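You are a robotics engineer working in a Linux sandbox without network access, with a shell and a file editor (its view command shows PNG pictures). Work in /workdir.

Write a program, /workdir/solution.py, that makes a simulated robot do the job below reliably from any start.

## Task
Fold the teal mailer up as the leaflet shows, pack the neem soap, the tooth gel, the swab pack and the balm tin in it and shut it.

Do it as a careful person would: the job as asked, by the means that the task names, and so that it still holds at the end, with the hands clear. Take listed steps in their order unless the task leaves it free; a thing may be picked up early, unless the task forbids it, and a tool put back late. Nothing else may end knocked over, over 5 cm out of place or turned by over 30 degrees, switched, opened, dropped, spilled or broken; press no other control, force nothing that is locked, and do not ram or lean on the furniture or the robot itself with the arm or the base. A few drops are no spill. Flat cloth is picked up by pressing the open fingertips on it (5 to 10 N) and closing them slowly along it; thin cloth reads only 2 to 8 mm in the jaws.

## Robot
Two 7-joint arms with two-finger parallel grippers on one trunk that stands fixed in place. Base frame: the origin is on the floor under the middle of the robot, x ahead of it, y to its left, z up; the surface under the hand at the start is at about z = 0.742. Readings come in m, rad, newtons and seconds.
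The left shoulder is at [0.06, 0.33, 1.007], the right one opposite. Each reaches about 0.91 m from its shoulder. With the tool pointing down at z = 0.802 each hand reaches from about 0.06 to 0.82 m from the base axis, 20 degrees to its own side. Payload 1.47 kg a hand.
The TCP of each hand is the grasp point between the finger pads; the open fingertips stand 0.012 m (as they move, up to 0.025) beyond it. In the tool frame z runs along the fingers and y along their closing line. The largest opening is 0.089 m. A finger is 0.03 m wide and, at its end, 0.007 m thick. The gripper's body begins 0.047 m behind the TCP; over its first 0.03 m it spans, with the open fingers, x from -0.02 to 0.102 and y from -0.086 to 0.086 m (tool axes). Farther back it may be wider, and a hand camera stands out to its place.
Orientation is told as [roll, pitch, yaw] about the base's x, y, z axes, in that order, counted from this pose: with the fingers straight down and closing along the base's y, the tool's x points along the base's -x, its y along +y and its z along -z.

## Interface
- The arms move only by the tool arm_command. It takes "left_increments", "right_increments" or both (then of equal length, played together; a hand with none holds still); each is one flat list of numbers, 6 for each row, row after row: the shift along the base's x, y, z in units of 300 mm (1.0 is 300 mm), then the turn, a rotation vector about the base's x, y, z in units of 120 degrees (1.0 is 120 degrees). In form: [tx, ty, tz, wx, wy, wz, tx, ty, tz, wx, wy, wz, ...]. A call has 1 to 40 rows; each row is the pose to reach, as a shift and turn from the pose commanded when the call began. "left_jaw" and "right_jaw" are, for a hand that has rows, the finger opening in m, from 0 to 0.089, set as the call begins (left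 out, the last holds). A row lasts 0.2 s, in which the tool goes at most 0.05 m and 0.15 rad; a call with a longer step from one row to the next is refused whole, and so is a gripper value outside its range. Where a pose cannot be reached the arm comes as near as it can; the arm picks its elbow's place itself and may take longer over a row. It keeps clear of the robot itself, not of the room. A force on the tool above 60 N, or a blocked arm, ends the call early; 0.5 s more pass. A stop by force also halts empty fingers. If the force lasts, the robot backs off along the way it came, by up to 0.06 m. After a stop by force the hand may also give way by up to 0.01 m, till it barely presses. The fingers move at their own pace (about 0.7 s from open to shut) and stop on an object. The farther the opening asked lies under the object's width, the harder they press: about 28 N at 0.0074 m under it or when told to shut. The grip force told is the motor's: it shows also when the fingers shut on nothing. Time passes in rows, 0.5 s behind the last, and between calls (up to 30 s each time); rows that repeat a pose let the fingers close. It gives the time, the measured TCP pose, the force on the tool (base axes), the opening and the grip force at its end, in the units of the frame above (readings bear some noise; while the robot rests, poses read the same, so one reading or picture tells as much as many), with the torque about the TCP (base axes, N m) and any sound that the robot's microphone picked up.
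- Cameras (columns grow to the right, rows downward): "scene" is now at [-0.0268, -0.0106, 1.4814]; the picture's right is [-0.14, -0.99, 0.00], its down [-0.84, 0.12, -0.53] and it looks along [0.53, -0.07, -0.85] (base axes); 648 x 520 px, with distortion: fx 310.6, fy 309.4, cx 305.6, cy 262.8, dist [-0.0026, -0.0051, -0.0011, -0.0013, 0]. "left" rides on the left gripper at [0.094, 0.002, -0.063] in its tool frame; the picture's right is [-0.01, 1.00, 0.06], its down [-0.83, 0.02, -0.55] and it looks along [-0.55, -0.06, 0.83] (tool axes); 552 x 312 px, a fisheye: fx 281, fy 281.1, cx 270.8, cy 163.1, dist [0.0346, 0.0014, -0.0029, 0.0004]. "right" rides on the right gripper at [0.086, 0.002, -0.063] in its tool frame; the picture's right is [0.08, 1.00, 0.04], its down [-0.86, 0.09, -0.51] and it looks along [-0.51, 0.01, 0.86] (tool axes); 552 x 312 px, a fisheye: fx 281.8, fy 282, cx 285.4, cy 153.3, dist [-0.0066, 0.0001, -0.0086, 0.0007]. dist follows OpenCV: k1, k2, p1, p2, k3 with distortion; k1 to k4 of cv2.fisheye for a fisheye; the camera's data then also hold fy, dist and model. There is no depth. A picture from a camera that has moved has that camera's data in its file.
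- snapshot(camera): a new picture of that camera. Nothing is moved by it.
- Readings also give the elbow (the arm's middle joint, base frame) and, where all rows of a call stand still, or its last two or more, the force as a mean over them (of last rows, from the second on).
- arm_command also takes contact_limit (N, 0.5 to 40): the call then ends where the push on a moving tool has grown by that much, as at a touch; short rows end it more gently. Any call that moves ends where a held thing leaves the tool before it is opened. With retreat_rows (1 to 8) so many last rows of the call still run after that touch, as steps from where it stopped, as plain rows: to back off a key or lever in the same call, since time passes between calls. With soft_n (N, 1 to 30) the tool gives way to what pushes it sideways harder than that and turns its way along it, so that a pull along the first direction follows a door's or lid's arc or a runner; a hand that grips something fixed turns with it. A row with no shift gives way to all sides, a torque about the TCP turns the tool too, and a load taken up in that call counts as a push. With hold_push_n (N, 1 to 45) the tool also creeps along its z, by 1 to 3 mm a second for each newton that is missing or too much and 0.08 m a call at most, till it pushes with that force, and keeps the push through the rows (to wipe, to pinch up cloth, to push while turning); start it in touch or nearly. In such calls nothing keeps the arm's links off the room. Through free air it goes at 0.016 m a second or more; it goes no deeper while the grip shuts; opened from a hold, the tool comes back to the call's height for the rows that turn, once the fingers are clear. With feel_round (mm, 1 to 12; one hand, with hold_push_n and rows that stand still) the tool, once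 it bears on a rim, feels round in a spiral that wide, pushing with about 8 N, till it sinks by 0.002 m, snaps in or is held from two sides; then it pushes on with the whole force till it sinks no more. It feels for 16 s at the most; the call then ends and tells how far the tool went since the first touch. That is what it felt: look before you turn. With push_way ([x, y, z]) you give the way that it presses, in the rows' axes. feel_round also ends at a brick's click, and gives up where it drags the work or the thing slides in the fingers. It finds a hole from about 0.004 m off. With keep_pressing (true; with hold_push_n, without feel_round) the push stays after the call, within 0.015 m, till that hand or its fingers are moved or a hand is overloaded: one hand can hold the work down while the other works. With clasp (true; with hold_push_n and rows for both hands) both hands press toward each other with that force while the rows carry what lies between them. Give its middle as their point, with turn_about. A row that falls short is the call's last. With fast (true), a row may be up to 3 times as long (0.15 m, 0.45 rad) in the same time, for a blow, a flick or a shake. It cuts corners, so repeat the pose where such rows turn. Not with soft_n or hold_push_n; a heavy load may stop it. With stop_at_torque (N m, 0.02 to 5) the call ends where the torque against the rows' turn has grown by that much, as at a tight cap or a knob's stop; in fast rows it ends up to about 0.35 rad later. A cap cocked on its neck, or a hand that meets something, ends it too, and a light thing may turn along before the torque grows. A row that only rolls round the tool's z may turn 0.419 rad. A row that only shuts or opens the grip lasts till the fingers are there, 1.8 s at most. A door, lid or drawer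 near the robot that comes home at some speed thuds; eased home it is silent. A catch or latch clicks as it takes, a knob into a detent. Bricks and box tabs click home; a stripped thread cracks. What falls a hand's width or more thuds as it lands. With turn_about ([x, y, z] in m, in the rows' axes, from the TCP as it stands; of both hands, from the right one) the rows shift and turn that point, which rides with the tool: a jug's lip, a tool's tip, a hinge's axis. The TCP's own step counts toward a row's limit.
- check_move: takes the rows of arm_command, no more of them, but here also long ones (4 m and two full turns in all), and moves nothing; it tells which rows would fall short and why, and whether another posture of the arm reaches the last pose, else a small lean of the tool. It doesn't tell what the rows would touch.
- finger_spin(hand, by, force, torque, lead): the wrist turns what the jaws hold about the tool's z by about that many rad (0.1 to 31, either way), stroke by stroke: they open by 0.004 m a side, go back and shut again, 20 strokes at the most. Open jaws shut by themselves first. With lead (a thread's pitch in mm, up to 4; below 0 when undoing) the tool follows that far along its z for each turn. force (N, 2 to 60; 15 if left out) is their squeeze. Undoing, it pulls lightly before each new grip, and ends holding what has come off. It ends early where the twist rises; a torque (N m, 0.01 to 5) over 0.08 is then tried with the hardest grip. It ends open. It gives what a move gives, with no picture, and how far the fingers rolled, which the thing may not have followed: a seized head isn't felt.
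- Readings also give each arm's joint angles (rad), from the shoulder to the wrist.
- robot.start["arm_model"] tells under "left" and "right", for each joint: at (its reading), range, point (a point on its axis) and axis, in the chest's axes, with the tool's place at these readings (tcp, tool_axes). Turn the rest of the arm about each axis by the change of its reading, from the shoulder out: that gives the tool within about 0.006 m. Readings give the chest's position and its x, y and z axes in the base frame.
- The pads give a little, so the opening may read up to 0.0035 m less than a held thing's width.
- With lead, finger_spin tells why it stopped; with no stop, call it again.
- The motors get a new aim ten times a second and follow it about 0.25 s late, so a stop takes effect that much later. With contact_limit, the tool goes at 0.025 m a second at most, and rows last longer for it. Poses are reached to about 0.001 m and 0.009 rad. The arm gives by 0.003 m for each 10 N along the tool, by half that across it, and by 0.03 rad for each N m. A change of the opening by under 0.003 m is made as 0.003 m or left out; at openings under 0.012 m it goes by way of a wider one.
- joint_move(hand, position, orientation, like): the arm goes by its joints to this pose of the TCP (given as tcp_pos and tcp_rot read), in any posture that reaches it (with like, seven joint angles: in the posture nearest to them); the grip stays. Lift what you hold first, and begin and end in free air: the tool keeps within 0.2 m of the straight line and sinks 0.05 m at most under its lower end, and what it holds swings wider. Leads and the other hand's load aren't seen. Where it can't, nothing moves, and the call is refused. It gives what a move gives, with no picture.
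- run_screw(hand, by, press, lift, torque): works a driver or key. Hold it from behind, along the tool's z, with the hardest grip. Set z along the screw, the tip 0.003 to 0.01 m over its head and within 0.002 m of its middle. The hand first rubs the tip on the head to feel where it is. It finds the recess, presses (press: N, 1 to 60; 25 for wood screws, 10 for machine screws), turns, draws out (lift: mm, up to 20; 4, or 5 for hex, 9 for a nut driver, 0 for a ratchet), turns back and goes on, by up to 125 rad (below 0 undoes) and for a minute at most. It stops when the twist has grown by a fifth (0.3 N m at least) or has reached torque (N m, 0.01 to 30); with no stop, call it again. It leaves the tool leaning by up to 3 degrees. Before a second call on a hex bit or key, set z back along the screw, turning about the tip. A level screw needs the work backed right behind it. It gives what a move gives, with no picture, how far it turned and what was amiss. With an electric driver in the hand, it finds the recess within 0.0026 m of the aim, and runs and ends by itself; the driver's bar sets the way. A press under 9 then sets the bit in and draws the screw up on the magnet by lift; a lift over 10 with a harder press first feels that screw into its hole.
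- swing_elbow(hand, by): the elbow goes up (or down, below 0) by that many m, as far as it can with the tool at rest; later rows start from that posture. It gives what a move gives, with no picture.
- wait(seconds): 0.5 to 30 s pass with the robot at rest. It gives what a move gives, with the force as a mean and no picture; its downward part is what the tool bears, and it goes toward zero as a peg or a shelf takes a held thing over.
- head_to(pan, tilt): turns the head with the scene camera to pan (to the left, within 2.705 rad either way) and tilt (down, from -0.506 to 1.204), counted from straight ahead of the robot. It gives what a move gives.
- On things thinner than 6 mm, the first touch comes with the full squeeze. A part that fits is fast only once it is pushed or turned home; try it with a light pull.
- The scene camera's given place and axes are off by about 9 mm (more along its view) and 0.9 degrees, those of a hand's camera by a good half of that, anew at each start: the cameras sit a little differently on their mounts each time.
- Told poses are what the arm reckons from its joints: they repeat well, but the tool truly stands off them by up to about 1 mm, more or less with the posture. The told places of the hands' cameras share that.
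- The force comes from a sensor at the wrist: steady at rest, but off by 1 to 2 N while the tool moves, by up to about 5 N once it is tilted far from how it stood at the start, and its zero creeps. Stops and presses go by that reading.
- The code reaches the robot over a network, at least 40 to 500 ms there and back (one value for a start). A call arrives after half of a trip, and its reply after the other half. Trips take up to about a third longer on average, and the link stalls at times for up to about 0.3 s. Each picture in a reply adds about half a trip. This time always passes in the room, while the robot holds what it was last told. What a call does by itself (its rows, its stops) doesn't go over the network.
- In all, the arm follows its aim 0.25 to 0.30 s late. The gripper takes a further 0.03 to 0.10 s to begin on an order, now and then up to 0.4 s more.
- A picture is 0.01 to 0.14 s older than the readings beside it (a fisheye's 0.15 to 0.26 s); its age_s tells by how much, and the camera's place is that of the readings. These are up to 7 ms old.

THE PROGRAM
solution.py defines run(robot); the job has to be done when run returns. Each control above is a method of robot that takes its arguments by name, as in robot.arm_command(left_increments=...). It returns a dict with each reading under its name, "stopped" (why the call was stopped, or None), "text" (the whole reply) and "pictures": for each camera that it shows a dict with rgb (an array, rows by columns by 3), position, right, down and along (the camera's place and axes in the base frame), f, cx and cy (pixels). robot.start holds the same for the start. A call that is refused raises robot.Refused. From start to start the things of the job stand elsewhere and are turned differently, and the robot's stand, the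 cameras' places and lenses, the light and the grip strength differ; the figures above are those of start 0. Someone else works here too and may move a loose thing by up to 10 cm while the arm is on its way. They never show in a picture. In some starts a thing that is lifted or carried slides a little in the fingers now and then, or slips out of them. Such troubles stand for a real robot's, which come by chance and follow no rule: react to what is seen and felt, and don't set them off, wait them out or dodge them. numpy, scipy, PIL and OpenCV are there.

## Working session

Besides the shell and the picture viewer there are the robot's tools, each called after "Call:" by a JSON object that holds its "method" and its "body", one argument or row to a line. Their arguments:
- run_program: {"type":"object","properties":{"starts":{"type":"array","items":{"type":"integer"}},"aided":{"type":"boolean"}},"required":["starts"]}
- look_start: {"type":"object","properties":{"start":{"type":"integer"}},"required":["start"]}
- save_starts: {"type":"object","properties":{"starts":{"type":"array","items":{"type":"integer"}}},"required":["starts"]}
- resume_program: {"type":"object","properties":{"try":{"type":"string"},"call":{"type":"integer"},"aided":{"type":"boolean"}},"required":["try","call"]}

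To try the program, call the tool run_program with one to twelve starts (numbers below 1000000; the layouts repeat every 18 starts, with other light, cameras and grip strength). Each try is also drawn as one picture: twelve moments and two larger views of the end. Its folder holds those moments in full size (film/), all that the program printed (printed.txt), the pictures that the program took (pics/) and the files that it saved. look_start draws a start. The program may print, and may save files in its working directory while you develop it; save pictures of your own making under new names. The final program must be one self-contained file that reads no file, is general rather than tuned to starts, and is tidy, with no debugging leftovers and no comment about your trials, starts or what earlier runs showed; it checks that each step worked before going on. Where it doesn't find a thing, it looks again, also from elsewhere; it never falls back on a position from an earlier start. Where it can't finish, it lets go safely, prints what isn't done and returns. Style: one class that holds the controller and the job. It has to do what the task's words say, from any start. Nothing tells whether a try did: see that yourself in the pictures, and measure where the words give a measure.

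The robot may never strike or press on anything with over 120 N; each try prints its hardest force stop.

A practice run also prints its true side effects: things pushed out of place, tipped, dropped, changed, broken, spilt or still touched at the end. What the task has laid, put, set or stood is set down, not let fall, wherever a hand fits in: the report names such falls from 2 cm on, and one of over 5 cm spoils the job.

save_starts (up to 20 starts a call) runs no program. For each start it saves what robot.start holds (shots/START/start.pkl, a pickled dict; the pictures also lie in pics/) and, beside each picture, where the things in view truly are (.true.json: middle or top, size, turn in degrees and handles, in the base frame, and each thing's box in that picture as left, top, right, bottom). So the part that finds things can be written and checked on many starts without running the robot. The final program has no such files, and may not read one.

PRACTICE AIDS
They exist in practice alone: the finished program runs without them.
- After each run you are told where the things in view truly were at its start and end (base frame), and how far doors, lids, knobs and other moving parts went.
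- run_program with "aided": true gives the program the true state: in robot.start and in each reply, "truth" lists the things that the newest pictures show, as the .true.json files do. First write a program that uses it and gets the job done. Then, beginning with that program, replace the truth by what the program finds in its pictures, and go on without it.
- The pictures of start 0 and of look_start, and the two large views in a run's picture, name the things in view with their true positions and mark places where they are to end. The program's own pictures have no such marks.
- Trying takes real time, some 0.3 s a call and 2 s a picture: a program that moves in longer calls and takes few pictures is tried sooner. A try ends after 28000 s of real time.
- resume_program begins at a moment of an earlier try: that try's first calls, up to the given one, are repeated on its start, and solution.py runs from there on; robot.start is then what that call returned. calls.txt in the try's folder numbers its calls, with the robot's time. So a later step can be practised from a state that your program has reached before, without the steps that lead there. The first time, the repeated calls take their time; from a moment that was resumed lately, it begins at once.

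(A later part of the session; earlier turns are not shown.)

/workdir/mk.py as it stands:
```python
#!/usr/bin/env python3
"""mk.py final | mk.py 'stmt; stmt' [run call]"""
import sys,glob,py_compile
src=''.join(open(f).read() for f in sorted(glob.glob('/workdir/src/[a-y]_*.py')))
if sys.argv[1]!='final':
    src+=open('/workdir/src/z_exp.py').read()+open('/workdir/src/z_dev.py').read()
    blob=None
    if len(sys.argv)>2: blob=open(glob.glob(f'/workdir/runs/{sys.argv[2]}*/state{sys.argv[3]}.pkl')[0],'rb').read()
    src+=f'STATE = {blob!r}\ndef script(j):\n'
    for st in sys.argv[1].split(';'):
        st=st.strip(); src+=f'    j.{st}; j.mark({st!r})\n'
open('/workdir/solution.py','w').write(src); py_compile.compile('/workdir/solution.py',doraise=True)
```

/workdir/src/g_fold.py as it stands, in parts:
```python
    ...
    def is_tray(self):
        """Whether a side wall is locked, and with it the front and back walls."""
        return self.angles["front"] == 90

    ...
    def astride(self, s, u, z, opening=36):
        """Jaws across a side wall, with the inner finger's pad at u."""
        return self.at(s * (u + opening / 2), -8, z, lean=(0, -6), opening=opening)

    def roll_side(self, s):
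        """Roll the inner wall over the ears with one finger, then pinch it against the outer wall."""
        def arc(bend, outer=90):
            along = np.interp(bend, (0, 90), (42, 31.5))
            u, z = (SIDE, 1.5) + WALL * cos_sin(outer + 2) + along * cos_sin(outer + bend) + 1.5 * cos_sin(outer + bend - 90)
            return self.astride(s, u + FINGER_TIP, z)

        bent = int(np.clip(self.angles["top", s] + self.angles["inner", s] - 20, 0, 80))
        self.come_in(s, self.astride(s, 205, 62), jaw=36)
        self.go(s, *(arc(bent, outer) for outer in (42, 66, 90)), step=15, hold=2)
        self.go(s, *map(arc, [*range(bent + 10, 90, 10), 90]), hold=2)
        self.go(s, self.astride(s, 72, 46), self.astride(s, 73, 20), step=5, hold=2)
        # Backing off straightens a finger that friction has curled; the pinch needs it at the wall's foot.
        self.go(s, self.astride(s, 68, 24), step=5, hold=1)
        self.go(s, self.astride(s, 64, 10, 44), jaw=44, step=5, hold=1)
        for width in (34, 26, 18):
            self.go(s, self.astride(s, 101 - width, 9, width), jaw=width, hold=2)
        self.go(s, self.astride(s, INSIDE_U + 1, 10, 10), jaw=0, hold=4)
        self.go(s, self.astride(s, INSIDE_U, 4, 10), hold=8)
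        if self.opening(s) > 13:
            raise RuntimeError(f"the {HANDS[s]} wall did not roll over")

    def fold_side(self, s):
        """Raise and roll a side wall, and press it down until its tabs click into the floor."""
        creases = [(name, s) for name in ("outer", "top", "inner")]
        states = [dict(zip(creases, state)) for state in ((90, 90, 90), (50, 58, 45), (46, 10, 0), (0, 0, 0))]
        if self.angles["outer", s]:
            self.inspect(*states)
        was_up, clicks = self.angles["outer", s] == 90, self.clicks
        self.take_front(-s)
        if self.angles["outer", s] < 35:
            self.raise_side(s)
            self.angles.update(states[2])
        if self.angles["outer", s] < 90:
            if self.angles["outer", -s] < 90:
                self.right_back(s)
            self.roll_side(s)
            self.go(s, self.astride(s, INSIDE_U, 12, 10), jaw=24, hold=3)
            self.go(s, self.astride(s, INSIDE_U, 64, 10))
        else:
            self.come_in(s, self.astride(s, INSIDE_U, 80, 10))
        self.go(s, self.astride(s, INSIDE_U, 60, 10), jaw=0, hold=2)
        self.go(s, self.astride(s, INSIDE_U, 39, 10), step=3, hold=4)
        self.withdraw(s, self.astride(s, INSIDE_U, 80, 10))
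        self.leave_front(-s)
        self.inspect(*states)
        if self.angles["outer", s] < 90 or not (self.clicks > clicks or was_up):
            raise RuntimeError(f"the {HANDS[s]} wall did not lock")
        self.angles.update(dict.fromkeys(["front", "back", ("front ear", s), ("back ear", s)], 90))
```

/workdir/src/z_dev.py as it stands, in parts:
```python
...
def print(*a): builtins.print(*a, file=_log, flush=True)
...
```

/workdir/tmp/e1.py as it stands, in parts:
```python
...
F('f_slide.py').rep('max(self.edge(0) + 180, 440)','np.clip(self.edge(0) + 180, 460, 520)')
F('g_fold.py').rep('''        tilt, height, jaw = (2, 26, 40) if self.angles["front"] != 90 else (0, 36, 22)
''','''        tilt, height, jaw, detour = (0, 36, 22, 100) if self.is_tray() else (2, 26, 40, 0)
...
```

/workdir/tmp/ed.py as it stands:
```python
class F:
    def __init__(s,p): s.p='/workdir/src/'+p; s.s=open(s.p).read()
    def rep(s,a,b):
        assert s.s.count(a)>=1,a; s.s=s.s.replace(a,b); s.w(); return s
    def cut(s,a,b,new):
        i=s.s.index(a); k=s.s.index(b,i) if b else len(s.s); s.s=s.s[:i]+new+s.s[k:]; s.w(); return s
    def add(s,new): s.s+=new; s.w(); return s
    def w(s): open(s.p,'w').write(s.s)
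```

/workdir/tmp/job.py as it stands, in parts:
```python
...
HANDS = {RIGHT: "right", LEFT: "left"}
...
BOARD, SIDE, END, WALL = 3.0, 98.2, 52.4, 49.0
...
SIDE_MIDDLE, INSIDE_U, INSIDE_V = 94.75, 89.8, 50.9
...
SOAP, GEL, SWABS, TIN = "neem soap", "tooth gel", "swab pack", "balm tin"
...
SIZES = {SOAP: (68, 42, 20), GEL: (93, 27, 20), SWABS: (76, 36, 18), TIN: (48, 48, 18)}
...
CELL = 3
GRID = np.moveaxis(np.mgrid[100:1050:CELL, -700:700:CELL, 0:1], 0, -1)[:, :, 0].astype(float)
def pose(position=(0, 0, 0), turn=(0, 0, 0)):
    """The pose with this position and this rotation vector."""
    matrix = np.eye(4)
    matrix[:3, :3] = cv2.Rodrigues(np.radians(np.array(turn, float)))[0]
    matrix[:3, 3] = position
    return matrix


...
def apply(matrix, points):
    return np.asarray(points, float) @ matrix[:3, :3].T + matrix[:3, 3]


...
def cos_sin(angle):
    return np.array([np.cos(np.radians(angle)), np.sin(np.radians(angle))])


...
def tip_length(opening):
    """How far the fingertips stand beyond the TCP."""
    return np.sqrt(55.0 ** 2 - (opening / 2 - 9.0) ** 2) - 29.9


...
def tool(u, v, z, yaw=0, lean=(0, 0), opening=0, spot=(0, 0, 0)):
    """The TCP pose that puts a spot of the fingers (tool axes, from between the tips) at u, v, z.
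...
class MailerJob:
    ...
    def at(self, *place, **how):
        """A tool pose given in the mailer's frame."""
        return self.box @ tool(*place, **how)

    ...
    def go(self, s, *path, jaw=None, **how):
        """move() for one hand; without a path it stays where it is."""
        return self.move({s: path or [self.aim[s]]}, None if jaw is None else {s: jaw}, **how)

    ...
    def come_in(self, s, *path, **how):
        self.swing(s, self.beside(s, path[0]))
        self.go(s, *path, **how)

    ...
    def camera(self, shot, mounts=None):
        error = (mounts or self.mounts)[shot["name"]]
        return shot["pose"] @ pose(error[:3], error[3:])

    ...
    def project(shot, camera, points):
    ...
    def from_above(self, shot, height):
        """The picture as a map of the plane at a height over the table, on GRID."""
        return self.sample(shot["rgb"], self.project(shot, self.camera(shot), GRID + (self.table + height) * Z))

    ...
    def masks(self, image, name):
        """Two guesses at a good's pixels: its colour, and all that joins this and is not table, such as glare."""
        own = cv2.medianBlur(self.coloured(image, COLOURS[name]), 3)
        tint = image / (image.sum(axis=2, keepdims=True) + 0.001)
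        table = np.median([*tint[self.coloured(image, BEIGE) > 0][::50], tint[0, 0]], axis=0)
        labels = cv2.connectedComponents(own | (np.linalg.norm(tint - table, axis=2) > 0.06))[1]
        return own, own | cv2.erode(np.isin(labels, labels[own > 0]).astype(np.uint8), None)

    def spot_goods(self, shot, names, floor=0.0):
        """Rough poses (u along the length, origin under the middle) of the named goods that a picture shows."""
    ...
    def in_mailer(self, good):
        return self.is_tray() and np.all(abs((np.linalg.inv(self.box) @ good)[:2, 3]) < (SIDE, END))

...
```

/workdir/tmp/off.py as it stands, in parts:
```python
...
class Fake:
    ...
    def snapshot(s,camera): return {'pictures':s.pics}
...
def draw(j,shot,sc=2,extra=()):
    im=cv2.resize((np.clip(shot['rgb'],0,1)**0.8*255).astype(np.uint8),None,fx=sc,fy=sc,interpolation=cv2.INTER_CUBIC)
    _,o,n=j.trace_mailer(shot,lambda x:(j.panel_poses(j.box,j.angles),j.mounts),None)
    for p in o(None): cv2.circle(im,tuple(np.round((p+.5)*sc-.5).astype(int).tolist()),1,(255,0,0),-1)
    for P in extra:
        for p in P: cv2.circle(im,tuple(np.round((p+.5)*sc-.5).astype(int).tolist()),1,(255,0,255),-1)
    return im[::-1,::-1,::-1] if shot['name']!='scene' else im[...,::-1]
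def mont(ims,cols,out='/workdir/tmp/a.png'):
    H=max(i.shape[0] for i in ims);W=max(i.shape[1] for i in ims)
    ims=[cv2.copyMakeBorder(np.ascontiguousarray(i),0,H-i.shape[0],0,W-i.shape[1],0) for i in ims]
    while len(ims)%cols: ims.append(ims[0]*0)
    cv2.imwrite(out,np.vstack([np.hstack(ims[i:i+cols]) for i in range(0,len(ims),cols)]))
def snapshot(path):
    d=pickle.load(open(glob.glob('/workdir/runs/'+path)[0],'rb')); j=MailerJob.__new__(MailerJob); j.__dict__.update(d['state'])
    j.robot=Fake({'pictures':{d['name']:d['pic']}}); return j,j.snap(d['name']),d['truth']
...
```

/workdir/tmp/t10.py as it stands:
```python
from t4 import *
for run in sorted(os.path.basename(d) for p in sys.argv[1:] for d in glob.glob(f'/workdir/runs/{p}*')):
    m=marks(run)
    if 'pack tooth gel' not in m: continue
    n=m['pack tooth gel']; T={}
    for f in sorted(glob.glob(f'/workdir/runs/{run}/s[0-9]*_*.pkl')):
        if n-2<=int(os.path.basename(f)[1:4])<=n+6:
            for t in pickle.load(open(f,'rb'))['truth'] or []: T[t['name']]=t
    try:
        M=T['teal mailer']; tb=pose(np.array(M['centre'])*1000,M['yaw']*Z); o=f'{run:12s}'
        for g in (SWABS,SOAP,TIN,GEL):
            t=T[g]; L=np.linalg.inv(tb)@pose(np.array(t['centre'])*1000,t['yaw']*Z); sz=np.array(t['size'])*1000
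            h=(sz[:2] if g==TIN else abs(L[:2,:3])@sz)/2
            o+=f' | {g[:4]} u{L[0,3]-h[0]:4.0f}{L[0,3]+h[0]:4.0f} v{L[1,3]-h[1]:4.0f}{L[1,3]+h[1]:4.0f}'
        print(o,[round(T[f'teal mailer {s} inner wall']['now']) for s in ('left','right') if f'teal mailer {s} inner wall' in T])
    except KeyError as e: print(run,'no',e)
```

```bash
cd /workdir && for r in 110 22 114 122 113; do echo == $r; grep -B16 -A14 -m1 "LETGO the jaws" runs/070_start$r/log.txt | grep -E "good|pick|squeeze|LETGO" | sed -E 's/ arm_c//; s/M\[.*//' | cut -c1-110; done
```

```text
== 110
  good 41 balm tin err [ 1.  -1.2 -0.2] 4.7 t0 size err [ 0.8  0.8 -1. ] share 0.91
42 pick:739 R[123.0,263.9,34.2]F[0,0,0]w60g0 
43 pick:740 R[122.4,262.4,8.1]F[0,0,0]w60g0 
44 squeeze:757 R[123.3,263.9,6.5]F[0,0,0]w50g0 
45 squeeze:757 R[123.2,263.8,6.0]F[0,0,0]w47g0 
46 squeeze:757 R[123.2,263.8,5.7]F[0,0,0]w44g0 
47 squeeze:757 R[123.2,263.8,5.3]F[0,0,0]w41g0 
LETGO the jaws did not take the balm tin ['fold_front:931', 'slide_to_brink:876', 'make_room:824', 'park:809',
  good 56 balm tin err [-1.5 -1.7 -0.2] 7.9 t0 size err [ 1.  1. -1.] share 1.00
57 pick:739 R[183.6,268.7,33.5]F[0,0,0]w61g0 
58 pick:740 R[183.4,268.6,8.2]F[0,0,0]w61g0 
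59 squeeze:757 R[183.4,268.5,6.3]F[0,0,0]w50g0 
60 squeeze:757 R[183.4,268.5,5.9]F[0,0,0]w47g0 
61 squeeze:757 R[183.4,268.5,5.9]F[0,0,0]w46g17 
62 pick:743 R[183.6,267.9,36.2]F[0,0,0]w46g18 
== 22
71 squeeze:757 R[308.7,272.0,5.9]F[0,0,0]w36g2 
72 pick:743 R[309.2,271.7,35.8]F[0,0,0]w36g2 
77 find_goods:668 joint R[588.6,111.2,236.7]F[0,0,0]w48g0 
  good 82 balm tin err [-0.5 -0.2  0.2] 11.1 t0 size err [-0.2 -0.2 -1. ] share 0.78
83 pick:739 R[244.5,192.4,34.2]F[0,0,0]w61g0 
84 pick:740 R[245.0,191.9,8.0]F[0,1,0]w61g0 
85 squeeze:757 R[245.0,192.2,6.2]F[0,0,0]w51g0 
86 squeeze:757 R[245.0,192.2,5.8]F[0,0,0]w48g0 
87 squeeze:757 R[245.0,192.2,5.4]F[0,0,0]w45g0 
88 squeeze:757 R[245.0,192.2,5.0]F[0,0,0]w42g0 
LETGO the jaws did not take the balm tin ['fold_front:931', 'slide_to_brink:876', 'make_room:824', 'park:809',
  good 97 balm tin err [-0.2  0.   0.2] -24.6 t0 size err [-0.2 -0.2 -1. ] share 0.74
98 pick:739 R[304.7,143.1,33.4]F[0,0,0]w62g0 
99 pick:740 R[305.2,143.1,8.8]F[0,0,0]w62g0 
100 squeeze:757 R[305.2,143.0,6.8]F[0,0,0]w51g0 
101 squeeze:757 R[305.2,143.0,6.4]F[0,0,0]w48g0 
102 squeeze:757 R[305.2,143.0,6.4]F[0,0,0]w48g4 
103 squeeze:757 R[305.2,143.0,6.5]F[0,0,0]w48g20 
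== 114
  good 41 balm tin err [ 6.6 15.8  0.1] 28.9 t0 size err [0.7 0.7 0. ] share 0.22
  good 44 balm tin err [0.7 0.6 0.1] 29.0 t0 size err [-0.8 -0.8  0. ] share 0.98
  good 47 balm tin err [-0.2  2.   0.1] 28.3 t0 size err [-1.4 -1.4  0. ] share 0.97
48 pick:739 R[36.2,406.3,36.4]F[0,0,0]w60g0 
49 pick:740 R[36.0,406.7,11.0]F[0,0,0]w60g0 
50 squeeze:757 R[35.6,407.5,9.2]F[0,0,0]w50g0 
51 squeeze:757 R[35.5,407.7,8.8]F[0,0,0]w46g0 
52 squeeze:757 R[35.5,407.9,8.5]F[0,0,0]w44g0 
53 squeeze:757 R[35.5,408.0,8.1]F[0,0,0]w40g0 
LETGO the jaws did not take the balm tin ['fold_front:931', 'slide_to_brink:876', 'make_room:824', 'park:809',
  good 62 swab pack err [ 1.  -0.4 -0.9] -0.2 t0 size err [-0.4 -0.6 -1. ] share 0.99
63 pick:739 R[-117.1,327.9,32.8]F[0,0,0]w48g0 
64 pick:740 R[-117.4,328.0,7.7]F[0,0,0]w48g0 
65 squeeze:757 R[-117.2,328.1,6.4]F[0,0,0]w38g0 
66 squeeze:764 R[-117.2,328.1,6.7]F[0,0,0]w40g0 
67 squeeze:757 R[-117.2,328.1,6.3]F[0,0,0]w36g0 
68 squeeze:764 R[-117.2,328.1,6.6]F[0,0,0]w40g0 
== 122
46 squeeze:757 R[257.9,-235.9,11.2]F[0,0,0]w42g17 
47 pick:743 R[257.7,-235.6,41.4]F[0,0,-1]w42g16 
52 find_goods:668 joint R[248.8,-248.8,238.1]F[0,0,0]w54g0 
  good 57 balm tin err [0.4 0.5 0.6] 33.0 t0 size err [-1. -1.  0.] share 0.90
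58 pick:739 L[-253.9,9.4,33.4]F[0,0,0]w60g0 
59 pick:740 L[-253.5,8.4,8.1]F[0,0,0]w60g0 
60 squeeze:757 L[-253.5,8.4,6.2]F[0,0,0]w49g0 
61 squeeze:757 L[-253.6,8.4,5.8]F[0,0,0]w46g0 
62 squeeze:757 L[-253.6,8.4,5.4]F[0,0,0]w43g0 
63 squeeze:757 L[-253.6,8.4,5.1]F[0,0,0]w40g0 
LETGO the jaws did not take the balm tin ['fold_front:931', 'slide_to_brink:876', 'make_room:824', 'park:809',
  good 72 balm tin err [0.4 0.5 0.6] 65.1 t0 size err [-0.5 -0.5  0. ] share 0.97
73 pick:739 L[-312.0,-12.5,36.0]F[0,0,0]w60g0 
74 pick:740 L[-311.7,-12.1,11.1]F[0,0,0]w60g0 
75 squeeze:757 L[-312.5,-11.7,9.4]F[0,0,0]w50g0 
76 squeeze:757 L[-312.6,-11.6,9.1]F[0,0,0]w47g0 
77 squeeze:757 L[-312.5,-11.6,9.0]F[0,0,0]w46g18 
78 pick:743 L[-312.6,-12.2,39.0]F[0,0,0]w46g17 
== 113
90 squeeze:757 L[255.5,-64.5,5.9]F[0,0,0]w36g0 
91 squeeze:764 L[255.5,-64.5,6.2]F[0,0,0]w40g0 
92 squeeze:757 L[255.5,-64.5,5.9]F[0,0,0]w36g0 
93 squeeze:764 L[255.5,-64.5,6.1]F[0,0,0]w38g0 
94 squeeze:757 L[255.5,-64.5,5.8]F[0,0,0]w34g0 
95 squeeze:764 L[255.5,-64.5,6.0]F[0,0,0]w38g0 
96 squeeze:757 L[255.5,-64.5,5.7]F[0,0,0]w34g0 
97 squeeze:764 L[255.5,-64.5,5.9]F[0,0,0]w36g0 
98 squeeze:757 L[255.5,-64.5,5.6]F[0,0,0]w32g0 
99 squeeze:764 L[255.5,-64.5,5.9]F[0,0,0]w36g0 
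100 squeeze:757 L[255.5,-64.5,5.6]F[0,0,0]w32g0 
101 squeeze:764 L[255.5,-64.5,5.9]F[0,0,0]w36g0 
102 squeeze:757 L[255.5,-64.5,5.6]F[0,0,0]w32g0 
103 squeeze:764 L[255.5,-64.5,5.8]F[0,0,0]w34g0 
104 squeeze:757 L[255.5,-64.5,5.5]F[0,0,0]w30g0 
105 squeeze:764 L[255.5,-64.5,5.7]F[0,0,0]w34g0 
LETGO the jaws did not take the swab pack ['fold_front:931', 'slide_to_brink:876', 'make_room:824', 'park:809'
```

```bash
cd /workdir/tmp && python3 - <<'E'
from ed import F
f=F('g_fold.py')
f.cut('''        bent = int(np.clip(self.angles["top", s]''','''        self.go(s, self.astride(s, 72, 46)''','''        def prop(outer, gap=0):
            u, z = (SIDE + gap, 1.5) + WALL * cos_sin(outer) + 2 * cos_sin(outer - 90)
            return self.at(s * u, -8, z, lean=(s * np.interp(outer, (55, 90), (45, 0)), -6), opening=36, spot=(0, -18 * s, -7))

        bent = int(max(self.angles["top", s] + self.angles["inner", s] - 20, 0))
        if bent < 60:
            self.come_in(s, self.astride(s, 205, 62), jaw=36)
            self.go(s, *(arc(bent, outer) for outer in (42, 66, 90)), step=15, hold=2)
            self.go(s, *map(arc, [*range(bent + 10, 90, 10), 90]), self.astride(s, 72, 46), hold=2)
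        else:  # it has sprung back with its inner wall level, so the outer finger has to raise it
            self.come_in(s, prop(45, 35), jaw=36)
            self.go(s, *map(prop, range(45, 91, 5)), step=8, hold=2)
''')
f.rep('''            self.go(s, *map(arc, [*range(bent + 10, 90, 10), 90]), self.astride(s, 72, 46), hold=2)''','''            self.go(s, *map(arc, [*range(bent + 10, 90, 10), 90]), hold=2)
            self.go(s, self.astride(s, 72, 46), step=5)''')
f.rep('''self.go(s, self.astride(s, 72, 46), self.astride(s, 73, 20), step=5, hold=2)''','''self.go(s, self.astride(s, 73, 20), step=5, hold=2)''')
f.rep('''        for width in (34, 26, 18):
            self.go(s, self.astride(s, 101 - width, 9, width), jaw=width, hold=2)
        self.go(s, self.astride(s, INSIDE_U + 1, 10, 10), jaw=0, hold=4)
        self.go(s, self.astride(s, INSIDE_U, 4, 10), hold=8)
''','''        for width, z in ((34, 9), (26, 9), (18, 7), (14, 6)):
            self.go(s, self.astride(s, 101 - width, z, width), jaw=width, hold=2)
        self.go(s, self.astride(s, INSIDE_U + 1, 7, 10), jaw=0, hold=4)
        self.go(s, self.astride(s, INSIDE_U, 2, 10), hold=8)
''')
f.rep('''            self.go(s, self.astride(s, INSIDE_U, 12, 10), jaw=24, hold=3)''','''            self.go(s, self.astride(s, INSIDE_U, 6.5, 10), jaw=24, hold=4)''')
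E
python3 - <<'E'
import sys; sys.path.insert(0,'/workdir/tmp')
from off import *
for s in (1,-1):
    T=tool(s*100,-8,50,opening=36,spot=(0,-18*s,-7)); print(s,apply(T,tip_length(36)*Z))
E
cd .. && ./mk.py "resync(277); angles.update({('outer',-1):51,('top',-1):57,('inner',-1):45,'back':91}); part(6,8)" 070_start108 228; grep -E "^ *(276|277|278) " runs/070_start108/calls.txt | cut -c1-100
```

```text
1 [82. -8. 43.]
-1 [-82.  -8.  43.]
276 571.2 s joint_move
277 573.2 s joint_move
278 575.4 s joint_move
```

Call:
{"method": "resume_program", "body": {
  "try": "070_start108",
  "call": 277,
  "aided": true
}}

```text
start 108: the program ran to its end; ended at 732 s after 84 calls; force stops 0; side effects: none; picture: runs/071_start108/film.png
truly, at the start (base frame, m): teal mailer middle [0.463, 0.013, 0.744], turned -100.0 degrees; neem soap middle [0.455, -0.401, 0.753], turned 117.0 degrees; teal mailer inside top [0.467, 0.012, 0.745], turned -100.0 degrees; tooth gel middle [0.404, 0.303, 0.753], turned -53.0 degrees; swab pack middle [0.54, -0.229, 0.751], turned -70.0 degrees; balm tin middle [0.566, 0.267, 0.752], turned 33.0 degrees; teal mailer left front ear middle [0.408, 0.141, 0.744], turned to -0.0 degrees (shut 90.0, open 0.0); teal mailer left wall top middle [0.488, 0.161, 0.744], turned to 0.0 degrees (shut 90.0, open 0.0); teal mailer left outer wall middle [0.483, 0.134, 0.744], turned to 0.0 degrees (shut 90.0, open 0.0); teal mailer left inner wall middle [0.493, 0.188, 0.744], turned to 0.0 degrees (shut 90.0, open 0.0); teal mailer right lid wing middle [0.597, -0.116, 0.744], turned to 0.0 degrees (shut 90.0, open 0.0); teal mailer right back ear middle [0.518, -0.116, 0.744], turned to 0.0 degrees (shut 90.0, open 0.0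); teal mailer right inner wall middle [0.434, -0.163, 0.744], turned to 0.0 degrees (shut 90.0, open 0.0); teal mailer left back ear middle [0.557, 0.116, 0.744], turned to 0.0 degrees (shut 90.0, open 0.0); teal mailer right wall top middle [0.438, -0.136, 0.744], turned to 0.0 degrees (shut 90.0, open 0.0); teal mailer front wall middle [0.387, 0.025, 0.744], turned to 0.0 degrees (shut 90.0, open 0.0)
truly, at the end (base frame, m): teal mailer middle [0.473, 0.0, 0.744], turned -90.0 degrees; neem soap middle [0.455, -0.401, 0.753], turned 117.0 degrees; teal mailer inside top [0.477, 0.0, 0.745], turned -90.0 degrees; tooth gel middle [0.425, 0.332, 0.753], turned -52.0 degrees; swab pack middle [0.571, -0.405, 0.751], turned -70.0 degrees; balm tin middle [0.563, 0.317, 0.752], turned 33.0 degrees; teal mailer left lid wing middle [0.526, 0.105, 0.845], turned to 0.3 degrees (shut 90.0, open 0.0); teal mailer right lid wing middle [0.526, -0.104, 0.845], turned to 0.4 degrees (shut 90.0, open 0.0); teal mailer left wall top middle [0.473, 0.096, 0.793], turned to 88.8 degrees (shut 90.0, open 0.0); teal mailer right wall top middle [0.474, -0.095, 0.793], turned to 92.3 degrees (shut 90.0, open 0.0); teal mailer left outer wall middle [0.473, 0.099, 0.769], turned to 89.4 degrees (shut 90.0, open 0.0); teal mailer right outer wall middle [0.474, -0.098, 0.769], turned to 89.4 degrees (shut 90.0, open 0.0); teal mailer right front ear middle [0.444, -0.095, 0.767], turned to 89.4 degrees (shut 90.0, open 0.0); teal mailer left front ear middle [0.443, 0.096, 0.767], turned to 89.4 degrees (shut 90.0, open 0.0); teal mailer left inner wall middle [0.473, 0.092, 0.769], turned to 90.3 degrees (shut 90.0, open 0.0); teal mailer right inner wall middle [0.474, -0.091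, 0.769], turned to 86.8 degrees (shut 90.0, open 0.0)
truly, parts that move: teal mailer left front ear turns from 90 (shut) to 0 (open) degrees: -0 at the start, -20.6 to 155.7 on the way, 89.4 at the end; teal mailer left wall top turns from 90 (shut) to 0 (open) degrees: 0 at the start, -0.2 to 98.2 on the way, 88.8 at the end; teal mailer left outer wall turns from 90 (shut) to 0 (open) degrees: 0 at the start, 0 to 90.6 on the way, 89.4 at the end; teal mailer left inner wall turns from 90 (shut) to 0 (open) degrees: 0 at the start, 0 to 110.6 on the way, 90.3 at the end; teal mailer right lid wing turns from 90 (shut) to 0 (open) degrees: 0 at the start, 0 to 2 on the way, 0.4 at the end; teal mailer right back ear turns from 90 (shut) to 0 (open) degrees: 0 at the start, -57.1 to 156.5 on the way, 89.4 at the end; teal mailer right inner wall turns from 90 (shut) to 0 (open) degrees: 0 at the start, 0 to 108.6 on the way, 86.8 at the end; teal mailer left back ear turns from 90 (shut) to 0 (open) degrees: 0 at the start, -57.1 to 157.4 on the way, 89.4 at the end
```

```bash
cd /workdir && ./ls_ 1; ./lx 071_start108 294 361 170 | grep -E "roll_side|fold_side"
```

```text
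== runs/071_start108 ## end call 361 t=731
      1 The mailer is folded, packed and shut.
296 roll_side joint L[-229,-0,120]F[0,3,2]w0g17 
297 roll_side L[-152,-7,42]F[0,3,1]w36 
298 roll_side L[-82,-7,43]w36 Low=88 Lwt=55
299 roll_side L[-90,-7,20]w36 Lbe=89 Liw=82 Lwt=70
300 roll_side L[-85,-7,24]w36 Liw=74 Low=86
301 roll_side L[-86,-7,9]w44 Liw=80 Lwt=68
302 roll_side L[-83,-7,8]w35g1 Liw=85
303 roll_side L[-87,-7,9]w25 Liw=87 Low=88 Lwt=74
304 roll_side L[-91,-7,8]F[2,0,2]w18g2 Liw=92 Lwt=78
305 roll_side L[-92,-7,8]F[3,-1,4]w15g2 Liw=100 Lwt=73
306 roll_side L[-95,-7,8]F[2,0,3]w9g23 Liw=110 Low=90 Lwt=71
307 roll_side L[-95,-7,8]F[-1,-4,13]w9g23 
308 fold_side L[-94,-8,6]w24 Liw=103 Lwt=76
309 fold_side L[-95,-8,64]w24 
310 fold_side L[-94,-7,60]w0g17 
311 fold_side L[-93,-7,53]F[0,-7,27]w0g17 Liw=90 Lwt=90 heard: click, click
312 fold_side L[-229,0,120]w0g17 
## fold_side -1 call 320 t=658
335 roll_side joint R[229,-0,120]w0g18 
336 roll_side R[222,-7,62]w36 
337 roll_side L[-30,-50,35]F[-1,2,8]w3g20 R[123,-8,92]w36 Riw=3 Row=86 Rwt=13
338 roll_side R[89,-8,53]F[-1,1,3]w36 Riw=11 Rwt=85
339 roll_side R[89,-8,46]F[-1,1,3]w36 Rwt=97
340 roll_side R[90,-8,20]F[-2,0,3]w36g1 Riw=51 Row=88
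341 roll_side R[85,-8,24]F[-1,0,2]w36g1 M[0,3,2]y0t0 Riw=41
342 roll_side R[86,-8,10]F[-1,0,2]w44g1 Riw=48
343 roll_side R[83,-8,9]F[-1,-1,2]w34g1 Riw=52
344 roll_side R[87,-8,9]F[-2,0,1]w26g1 Riw=60 Rwt=98
345 roll_side R[91,-7,8]F[-2,-2,4]w19g2 Riw=89 Rwt=80
346 roll_side R[92,-7,8]F[-3,-2,5]w16g6 Riw=96 Rwt=75
347 roll_side R[95,-7,8]F[-1,-1,4]w9g24 Riw=109 Rwt=72
348 roll_side R[95,-7,8]F[3,-5,15]w9g23 
349 fold_side R[94,-7,6]w24 Riw=101 Rwt=78
350 fold_side R[94,-8,64]w24 
351 fold_side R[95,-8,60]w0g17 
352 fold_side R[92,-6,52]F[3,-8,25]w0g17 Riw=87 Row=91 Rwt=94 heard: click, click
353 fold_side R[230,0,120]w0g17 
## fold_side 1 call 361 t=731
```

```bash
cd /workdir && n=$(grep "## fold_side 1" runs/070_start119/log.txt | sed -E 's/.*call ([0-9]+).*/\1/'); G=1 ./lx 070_start119 $n $((n+62)) 130 | grep -E "good|pick|LETGO|look_at joint"; for r in runs/070_*; do grep "locate" $r/log.txt | tail -1 | sed -E 's/ [0-9]+(\/[0-9]+)+//' | cut -c1-100; done; cd tmp; python3 t10.py 070
```

```text
320 find_goods joint R[400,-166,247]w88 
321 find_goods joint L[-399,-169,247]w89 
324 look_at joint L[-584,90,94]w89 
327 look_at joint L[-630,142,95]w89 
330 look_at joint L[-536,37,95]w89 
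333 look_at joint L[-584,89,94]w89 
336 look_at joint L[-631,142,94]w89 
339 look_at joint L[-537,37,95]w89 
LETGO the swab pack could not be made out ['pack:1236', 'stow:1168', 'pick:736', 'look_at:728']
347 look_at joint R[380,145,94]w88 
  good 349 swab pack err [ 2.3 -0.4  0] -0.4 t0 size err [ 0.1 -0.1  1. ] share 0.95
350 pick R[397,146,36]w88 
351 pick R[396,147,16]F[0,-1,2]w88g1  STOP force on the tool changed
LETGO the right hand met something on its way ['pack:1236', 'stow:1168', 'pick:740', 'reach:217']
357 look_at joint R[388,217,94]w88 
  good 359 swab pack err [ 1.5 -1.   0] -0.5 t0 size err [1.  0.4 1. ] share 0.97
360 pick R[404,216,35]w88 
361 pick R[404,216,10]w88 
379 pick R[405,216,37]w80g1 
  good 382 swab pack err [1.6 1.  1] -0.3 t0 size err [0.5 0.1 1. ] share 0.92
  locate 412 [468.2   4.8] 0.6 66 err [-0.8  0.8] -0.4 [90] 
  locate 568 [473.9  -2. ] 1.2  [90, 90, 88] 
  locate 610 [471.9  -4.2] 0.8  [90, 90, 88] 
  locate 619 [471.2  -2.2] 2.4  [90, 90, 88] 
  locate 636 [471.9  -3.6] 2.9  [90, 90, 88] 
  locate 580 [489.6  -0.4] 2.2  [90, 90, 96] 
  locate 597 [467.   -2.7] 0.7  [90, 90, 96] 
  locate 652 [507.3  -2.5] 0.7  [90, 90, 96] 
  locate 636 [441.8  -2.2] 2.3 err [-0.2 -1.2] 0.3 [90, 90, 96] M[-1,0,1]y-0t0 
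  locate 621 [472.9  -1.9] 2.0  [90, 91, 88] 
  locate 598 [473.2  -1.4] 1.6  [90, 91, 96] 
  locate 635 [471.5   0.5] 3.0  [90, 90, 96] 
070_start109 | swab u   4  76 v  15  49 | neem u -74  -2 v   4  48 | balm u  26  72 v -42   6 | toot u -71  15 v -33  -7 [88, 88]
070_start110 | swab u   5  76 v  16  51 | neem u -75  -9 v  10  51 | balm u  28  74 v -40   6 | toot u -75  20 v -37  -9 [87, 86]
070_start113 | swab u  -1  78 v  13  51 | neem u -75  -4 v   3  48 | balm u  22  72 v -44   6 | toot u -78  17 v -36  -5 [87, 87]
070_start114 | swab u   3  76 v  17  52 | neem u -76 -11 v   9  49 | balm u  27  74 v -40   7 | toot u -71  19 v -36 -10 [87, 87]
070_start115 | swab u   2  79 v  13  50 | neem u -73  -7 v  10  51 | balm u  24  74 v -47   3 | toot u -73  15 v -37  -8 [87, 87]
070_start116 | swab u  -0  79 v  10  49 | neem u -76  -6 v   3  46 | balm u  29  74 v -41   4 | toot u -73  20 v -38  -7 [86, 87]
070_start119 | swab u  -2  78 v  14  52 | neem u -76  -6 v   7  51 | balm u  28  72 v -40   6 | toot u -69  17 v -37 -11 [89, 89]
070_start122 | swab u   4  79 v  13  49 | neem u -74  -6 v   9  51 | balm u  27  74 v -39   8 | toot u -71  22 v -37  -8 [87, 87]
070_start123 | swab u   4  75 v  16  51 | neem u -76  -9 v   9  50 | balm u  22  73 v -40  11 | toot u -78  20 v -36  -7 [87, 87]
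070_start21  | swab u  -2  80 v  12  51 | neem u -74  -3 v   3  48 | balm u  26  74 v -45   3 | toot u -73  16 v -35  -8 [88, 87]
070_start22  | swab u   2  80 v  14  52 | neem u -74  -8 v   8  50 | balm u  25  73 v -43   5 | toot u -79  21 v -34  -6 [87, 87]
```

```bash
cd /workdir/tmp && python3 - <<'E'
from off import *
ims=[]
for p in ('070_start119/s322_*','070_start119/s345_*'):
    try: j,s,T=snapshot(p)
    except Exception as e: print(p,e); continue
    g=j.spot_goods(s,list(SIZES)); print(p,s['name'],{k:v[:2,3] for k,v in g.items()})
    print([(t['name'],np.round(np.array(t['centre'])*1000),t.get('size')) for t in T if 'mailer' not in t['name'] and 'centre' in t], j.sizes)
    ims.append(draw(j,s,2,[j.project(s,j.camera(s),np.array([v[:3,3] for v in g.values()]))])[150:800])
mont(ims[:1],1)
E
ls ../runs/070_start119/s3[2-5]*
```

```text
070_start119/s322_* scene {'neem soap': array([492.03, 355.12]), 'tooth gel': array([610.81, 333.38]), 'swab pack': array([582.72, 603.25]), 'balm tin': array([ 509.5, -365.5])}
[('neem soap', array([496., 353., 754.]), [0.069, 0.042, 0.019]), ('tooth gel', array([613., 331., 754.]), [0.086, 0.025, 0.02]), ('swab pack', array([ 652., -404.,  753.]), [0.08, 0.038, 0.017]), ('balm tin', array([ 510., -364.,  753.]), [0.045, 0.045, 0.017])] {'neem soap': array([68., 42., 20.]), 'tooth gel': array([88.87, 25.8 , 20.  ]), 'swab pack': array([80.22, 38.  , 18.  ]), 'balm tin': array([48., 48., 18.])}
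070_start119/s345_* scene {'neem soap': array([492.05, 355.03]), 'tooth gel': array([611.05, 333.35]), 'swab pack': array([ 652., -406.]), 'balm tin': array([ 509.5, -365.5])}
[('neem soap', array([496., 353., 754.]), [0.069, 0.042, 0.019]), ('tooth gel', array([613., 331., 754.]), [0.086, 0.025, 0.02]), ('swab pack', array([ 652., -404.,  753.]), [0.08, 0.038, 0.017]), ('balm tin', array([ 510., -364.,  753.]), [0.045, 0.045, 0.017])] {'neem soap': array([68., 42., 20.]), 'tooth gel': array([88.87, 25.8 , 20.  ]), 'swab pack': array([80.22, 38.  , 18.  ]), 'balm tin': array([48., 48., 18.])}
../runs/070_start119/s322_scene.pkl
../runs/070_start119/s323_scene.pkl
../runs/070_start119/s326_left.pkl
../runs/070_start119/s329_left.pkl
../runs/070_start119/s332_left.pkl
../runs/070_start119/s335_left.pkl
../runs/070_start119/s338_left.pkl
../runs/070_start119/s341_left.pkl
../runs/070_start119/s345_scene.pkl
../runs/070_start119/s346_scene.pkl
../runs/070_start119/s349_right.pkl
../runs/070_start119/s355_scene.pkl
../runs/070_start119/s356_scene.pkl
../runs/070_start119/s359_right.pkl
```

View /workdir/tmp/a.png

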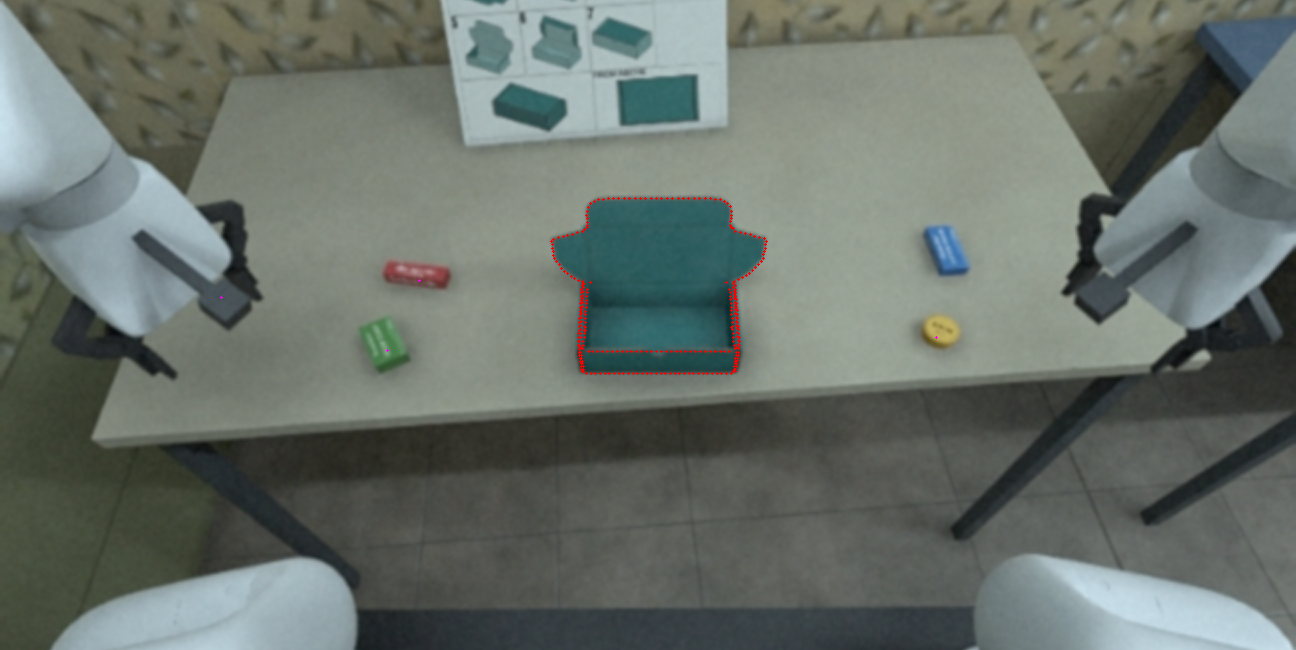

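```bash
cd /workdir/tmp && nproc && cat > t12.py <<'E'
from off import *
from multiprocessing import Pool
cv2.setNumThreads(1)
def one(p):
    j,s,T=snapshot(p[14:])
    if j.edge is None or T is None: return []
    T={t['name']:t for t in T}; out=[]
    if s['name']=='scene' and max(np.linalg.norm(j.aim[h][:3,3]-(340,-400*h,j.table+260)) for h in HANDS)>10: return []
    g=j.spot_goods(s,list(SIZES))
    for n in SIZES:
        if n not in T: continue
        c=np.array(T[n]['centre'])*1000
        if j.is_tray() and j.in_mailer(pose(c)) or c[2]>j.table+20: continue
        if s['name']!='scene':
            px=j.project(s,j.camera(s),c)
            if not (80<px[0]<470 and 60<px[1]<250) or np.linalg.norm(c-s['pose'][:3,3])>300 or j.carrying: continue
        out.append((p[14:],s['name']=='scene',n,-1 if n not in g else np.linalg.norm(g[n][:2,3]-c[:2]),c[:2]))
    return out
if __name__=='__main__':
    P=[p for r in sys.argv[1:] for p in sorted(glob.glob(f'/workdir/runs/{r}*/s[0-9]*_*.pkl'))]
    R=[x for r in Pool().map(one,P,20) for x in r]
    for sc in (1,0):
        Q=[r for r in R if r[1]==sc]; print('scene' if sc else 'hand',len(Q),'miss',sum(r[3]<0 for r in Q),'wrong',sum(r[3]>25 for r in Q),'>12',sum(r[3]>12 for r in Q),'mean',np.mean([r[3] for r in Q if 0<r[3]<25]))
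        for r in [r for r in Q if r[3]>25][:10]+[r for r in Q if r[3]<0][::3][:10]: print('  ',r[0],r[2],round(r[3]),r[4])
E
time OMP_NUM_THREADS=1 python3 t12.py 066 067 069 070
```

```text
2
scene 3916 miss 0 wrong 11 >12 13 mean 3.388351397740296
   069_start39/s057_scene.pkl tooth gel 296 [ 523. -332.]
   069_start39/s058_scene.pkl tooth gel 300 [ 523. -332.]
   069_start39/s073_scene.pkl tooth gel 982 [ 523. -332.]
   069_start39/s097_scene.pkl tooth gel 944 [ 523. -332.]
   069_start39/s324_scene.pkl tooth gel 333 [ 523. -332.]
   070_start119/s037_scene.pkl swab pack 890 [ 683. -278.]
   070_start119/s060_scene.pkl swab pack 951 [ 683. -278.]
   070_start119/s100_scene.pkl swab pack 222 [ 652. -404.]
   070_start119/s135_scene.pkl swab pack 218 [ 652. -404.]
   070_start119/s322_scene.pkl swab pack 1010 [ 652. -404.]
hand 488 miss 10 wrong 2 >12 16 mean 3.067808552201511
   066_start15/s041_right.pkl tooth gel 410 [ 391. -293.]
   069_start21/s407_right.pkl tooth gel 28 [ 526. -331.]
   066_start14/s073_right.pkl swab pack -1 [ 545. -289.]
   067_start9/s433_right.pkl tooth gel -1 [ 391. -493.]
   069_start28/s305_right.pkl tooth gel -1 [ 448. -344.]
   070_start116/s041_right.pkl tooth gel -1 [ 451. -266.]
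real	1m51.452s
user	3m15.338s
sys	0m21.394s
```

```bash
cd /workdir/tmp && cat > t13.py <<'E'
from off import *
def cands(self,shot,name):
    view, inward = self.from_above(shot, 13), GRID[..., 0] - self.edge(GRID[..., 1])
    length, width, _ = self.sizes[name]; M=self.masks(view, name) * ((inward > -30) & (inward < 560))
    for k,mask in enumerate(M):
        for operation, size in ((cv2.MORPH_CLOSE, 5), (cv2.MORPH_OPEN, 3), (cv2.MORPH_CLOSE, 15)):
            mask = cv2.morphologyEx(mask, operation, cv2.getStructuringElement(cv2.MORPH_ELLIPSE, (size, size)))
        for contour in cv2.findContours(mask, cv2.RETR_EXTERNAL, cv2.CHAIN_APPROX_SIMPLE)[0]:
            middle, sides, turn = cv2.minAreaRect((contour[:, 0, ::-1] * CELL + GRID[0, 0, :2]).astype(np.float32))
            misfit = abs(max(sides) - length) + abs(min(sides) - width)
            own=M[0][cv2.drawContours(0*mask,[contour],0,1,-1)>0].sum()*CELL**2/length/width
            if misfit < 0.5 * (length + width): yield k,np.round(middle),round(misfit),round(own,2)
if __name__=='__main__':
  ims=[]
  for p,n in (('069_start39/s057',GEL),('069_start39/s073',GEL),('069_start39/s324',GEL),('070_start119/s037',SWABS),('070_start119/s100',SWABS),('070_start119/s322',SWABS),('066_start15/s041',GEL),('066_start14/s073',SWABS),('067_start9/s433',GEL),('069_start28/s305',GEL),('070_start116/s041',GEL)):
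    j,s,T=snapshot(p+'*'); C=list(cands(j,s,n)); print(p,[np.array(t['centre'])*1000 for t in T if t['name']==n],*C)
    if p in('069_start39/s057','070_start119/s100','066_start15/s041','066_start14/s073','067_start9/s433','070_start116/s041'): ims.append(draw(j,s,1,[j.project(s,j.camera(s),np.array([(*c[1],j.table+13) for c in C]+[(0,0,0)]))])[(80 if s['name']=='scene' else 0):][:312])
  mont(ims,2)
E
python3 t13.py
```

```text
069_start39/s057 [array([ 523., -332.,  743.])] (0, array([ 523., -333.]), 31, np.float64(1.93)) (0, array([ 493., -627.]), 15, np.float64(0.36)) (1, array([ 523., -333.]), 31, np.float64(1.93)) (1, array([ 493., -627.]), 15, np.float64(0.36))
069_start39/s073 [array([ 523., -332.,  743.])] (0, array([ 524., -333.]), 31, np.float64(1.92)) (0, array([462., 648.]), 31, np.float64(0.29)) (0, array([ 460., -640.]), 41, np.float64(0.17)) (1, array([ 524., -333.]), 31, np.float64(1.92)) (1, array([462., 648.]), 31, np.float64(0.29)) (1, array([ 460., -640.]), 41, np.float64(0.17))
069_start39/s324 [array([ 523., -332.,  743.])] (0, array([ 623., -582.]), 38, np.float64(0.17)) (0, array([511., 609.]), 12, np.float64(0.22)) (0, array([ 522., -334.]), 31, np.float64(1.91)) (0, array([ 458., -642.]), 43, np.float64(0.25)) (1, array([ 623., -582.]), 38, np.float64(0.17)) (1, array([511., 609.]), 12, np.float64(0.22)) (1, array([ 522., -334.]), 31, np.float64(1.91)) (1, array([ 456., -658.]), 8, np.float64(0.25))
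070_start119/s037 [array([ 683., -278.,  753.])] (0, array([ 684., -279.]), 33, np.float64(1.57)) (0, array([634., 675.]), 49, np.float64(0.12)) (0, array([579., 606.]), 29, np.float64(0.18)) (0, array([ 573., -603.]), 32, np.float64(0.15)) (1, array([ 684., -279.]), 33, np.float64(1.57)) (1, array([ 482., -679.]), 30, np.float64(0.03))
070_start119/s100 [array([ 652., -404.,  753.])] (0, array([ 652., -406.]), 26, np.float64(1.45)) (0, array([ 584., -615.]), 19, np.float64(0.15)) (1, array([ 652., -406.]), 26, np.float64(1.45))
070_start119/s322 [array([ 652., -404.,  753.])] (0, array([630., 673.]), 35, np.float64(0.13)) (0, array([ 652., -406.]), 26, np.float64(1.46)) (0, array([583., 603.]), 17, np.float64(0.29)) (1, array([ 652., -406.]), 26, np.float64(1.46)) (1, array([486., 675.]), 41, np.float64(0.03))
066_start15/s041 [array([ 391., -293.,  750.])] (0, array([ 391., -297.]), 44, np.float64(1.58)) (1, array([ 391., -297.]), 44, np.float64(1.58)) (1, array([ 260., -682.]), 33, np.float64(0.0))
066_start14/s073 [array([ 545., -289.,  740.])]
067_start9/s433 [array([ 391., -493.,  754.])]
069_start28/s305 [array([ 448., -344.,  752.])]
070_start116/s041 [array([ 451., -266.,  756.])]
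```

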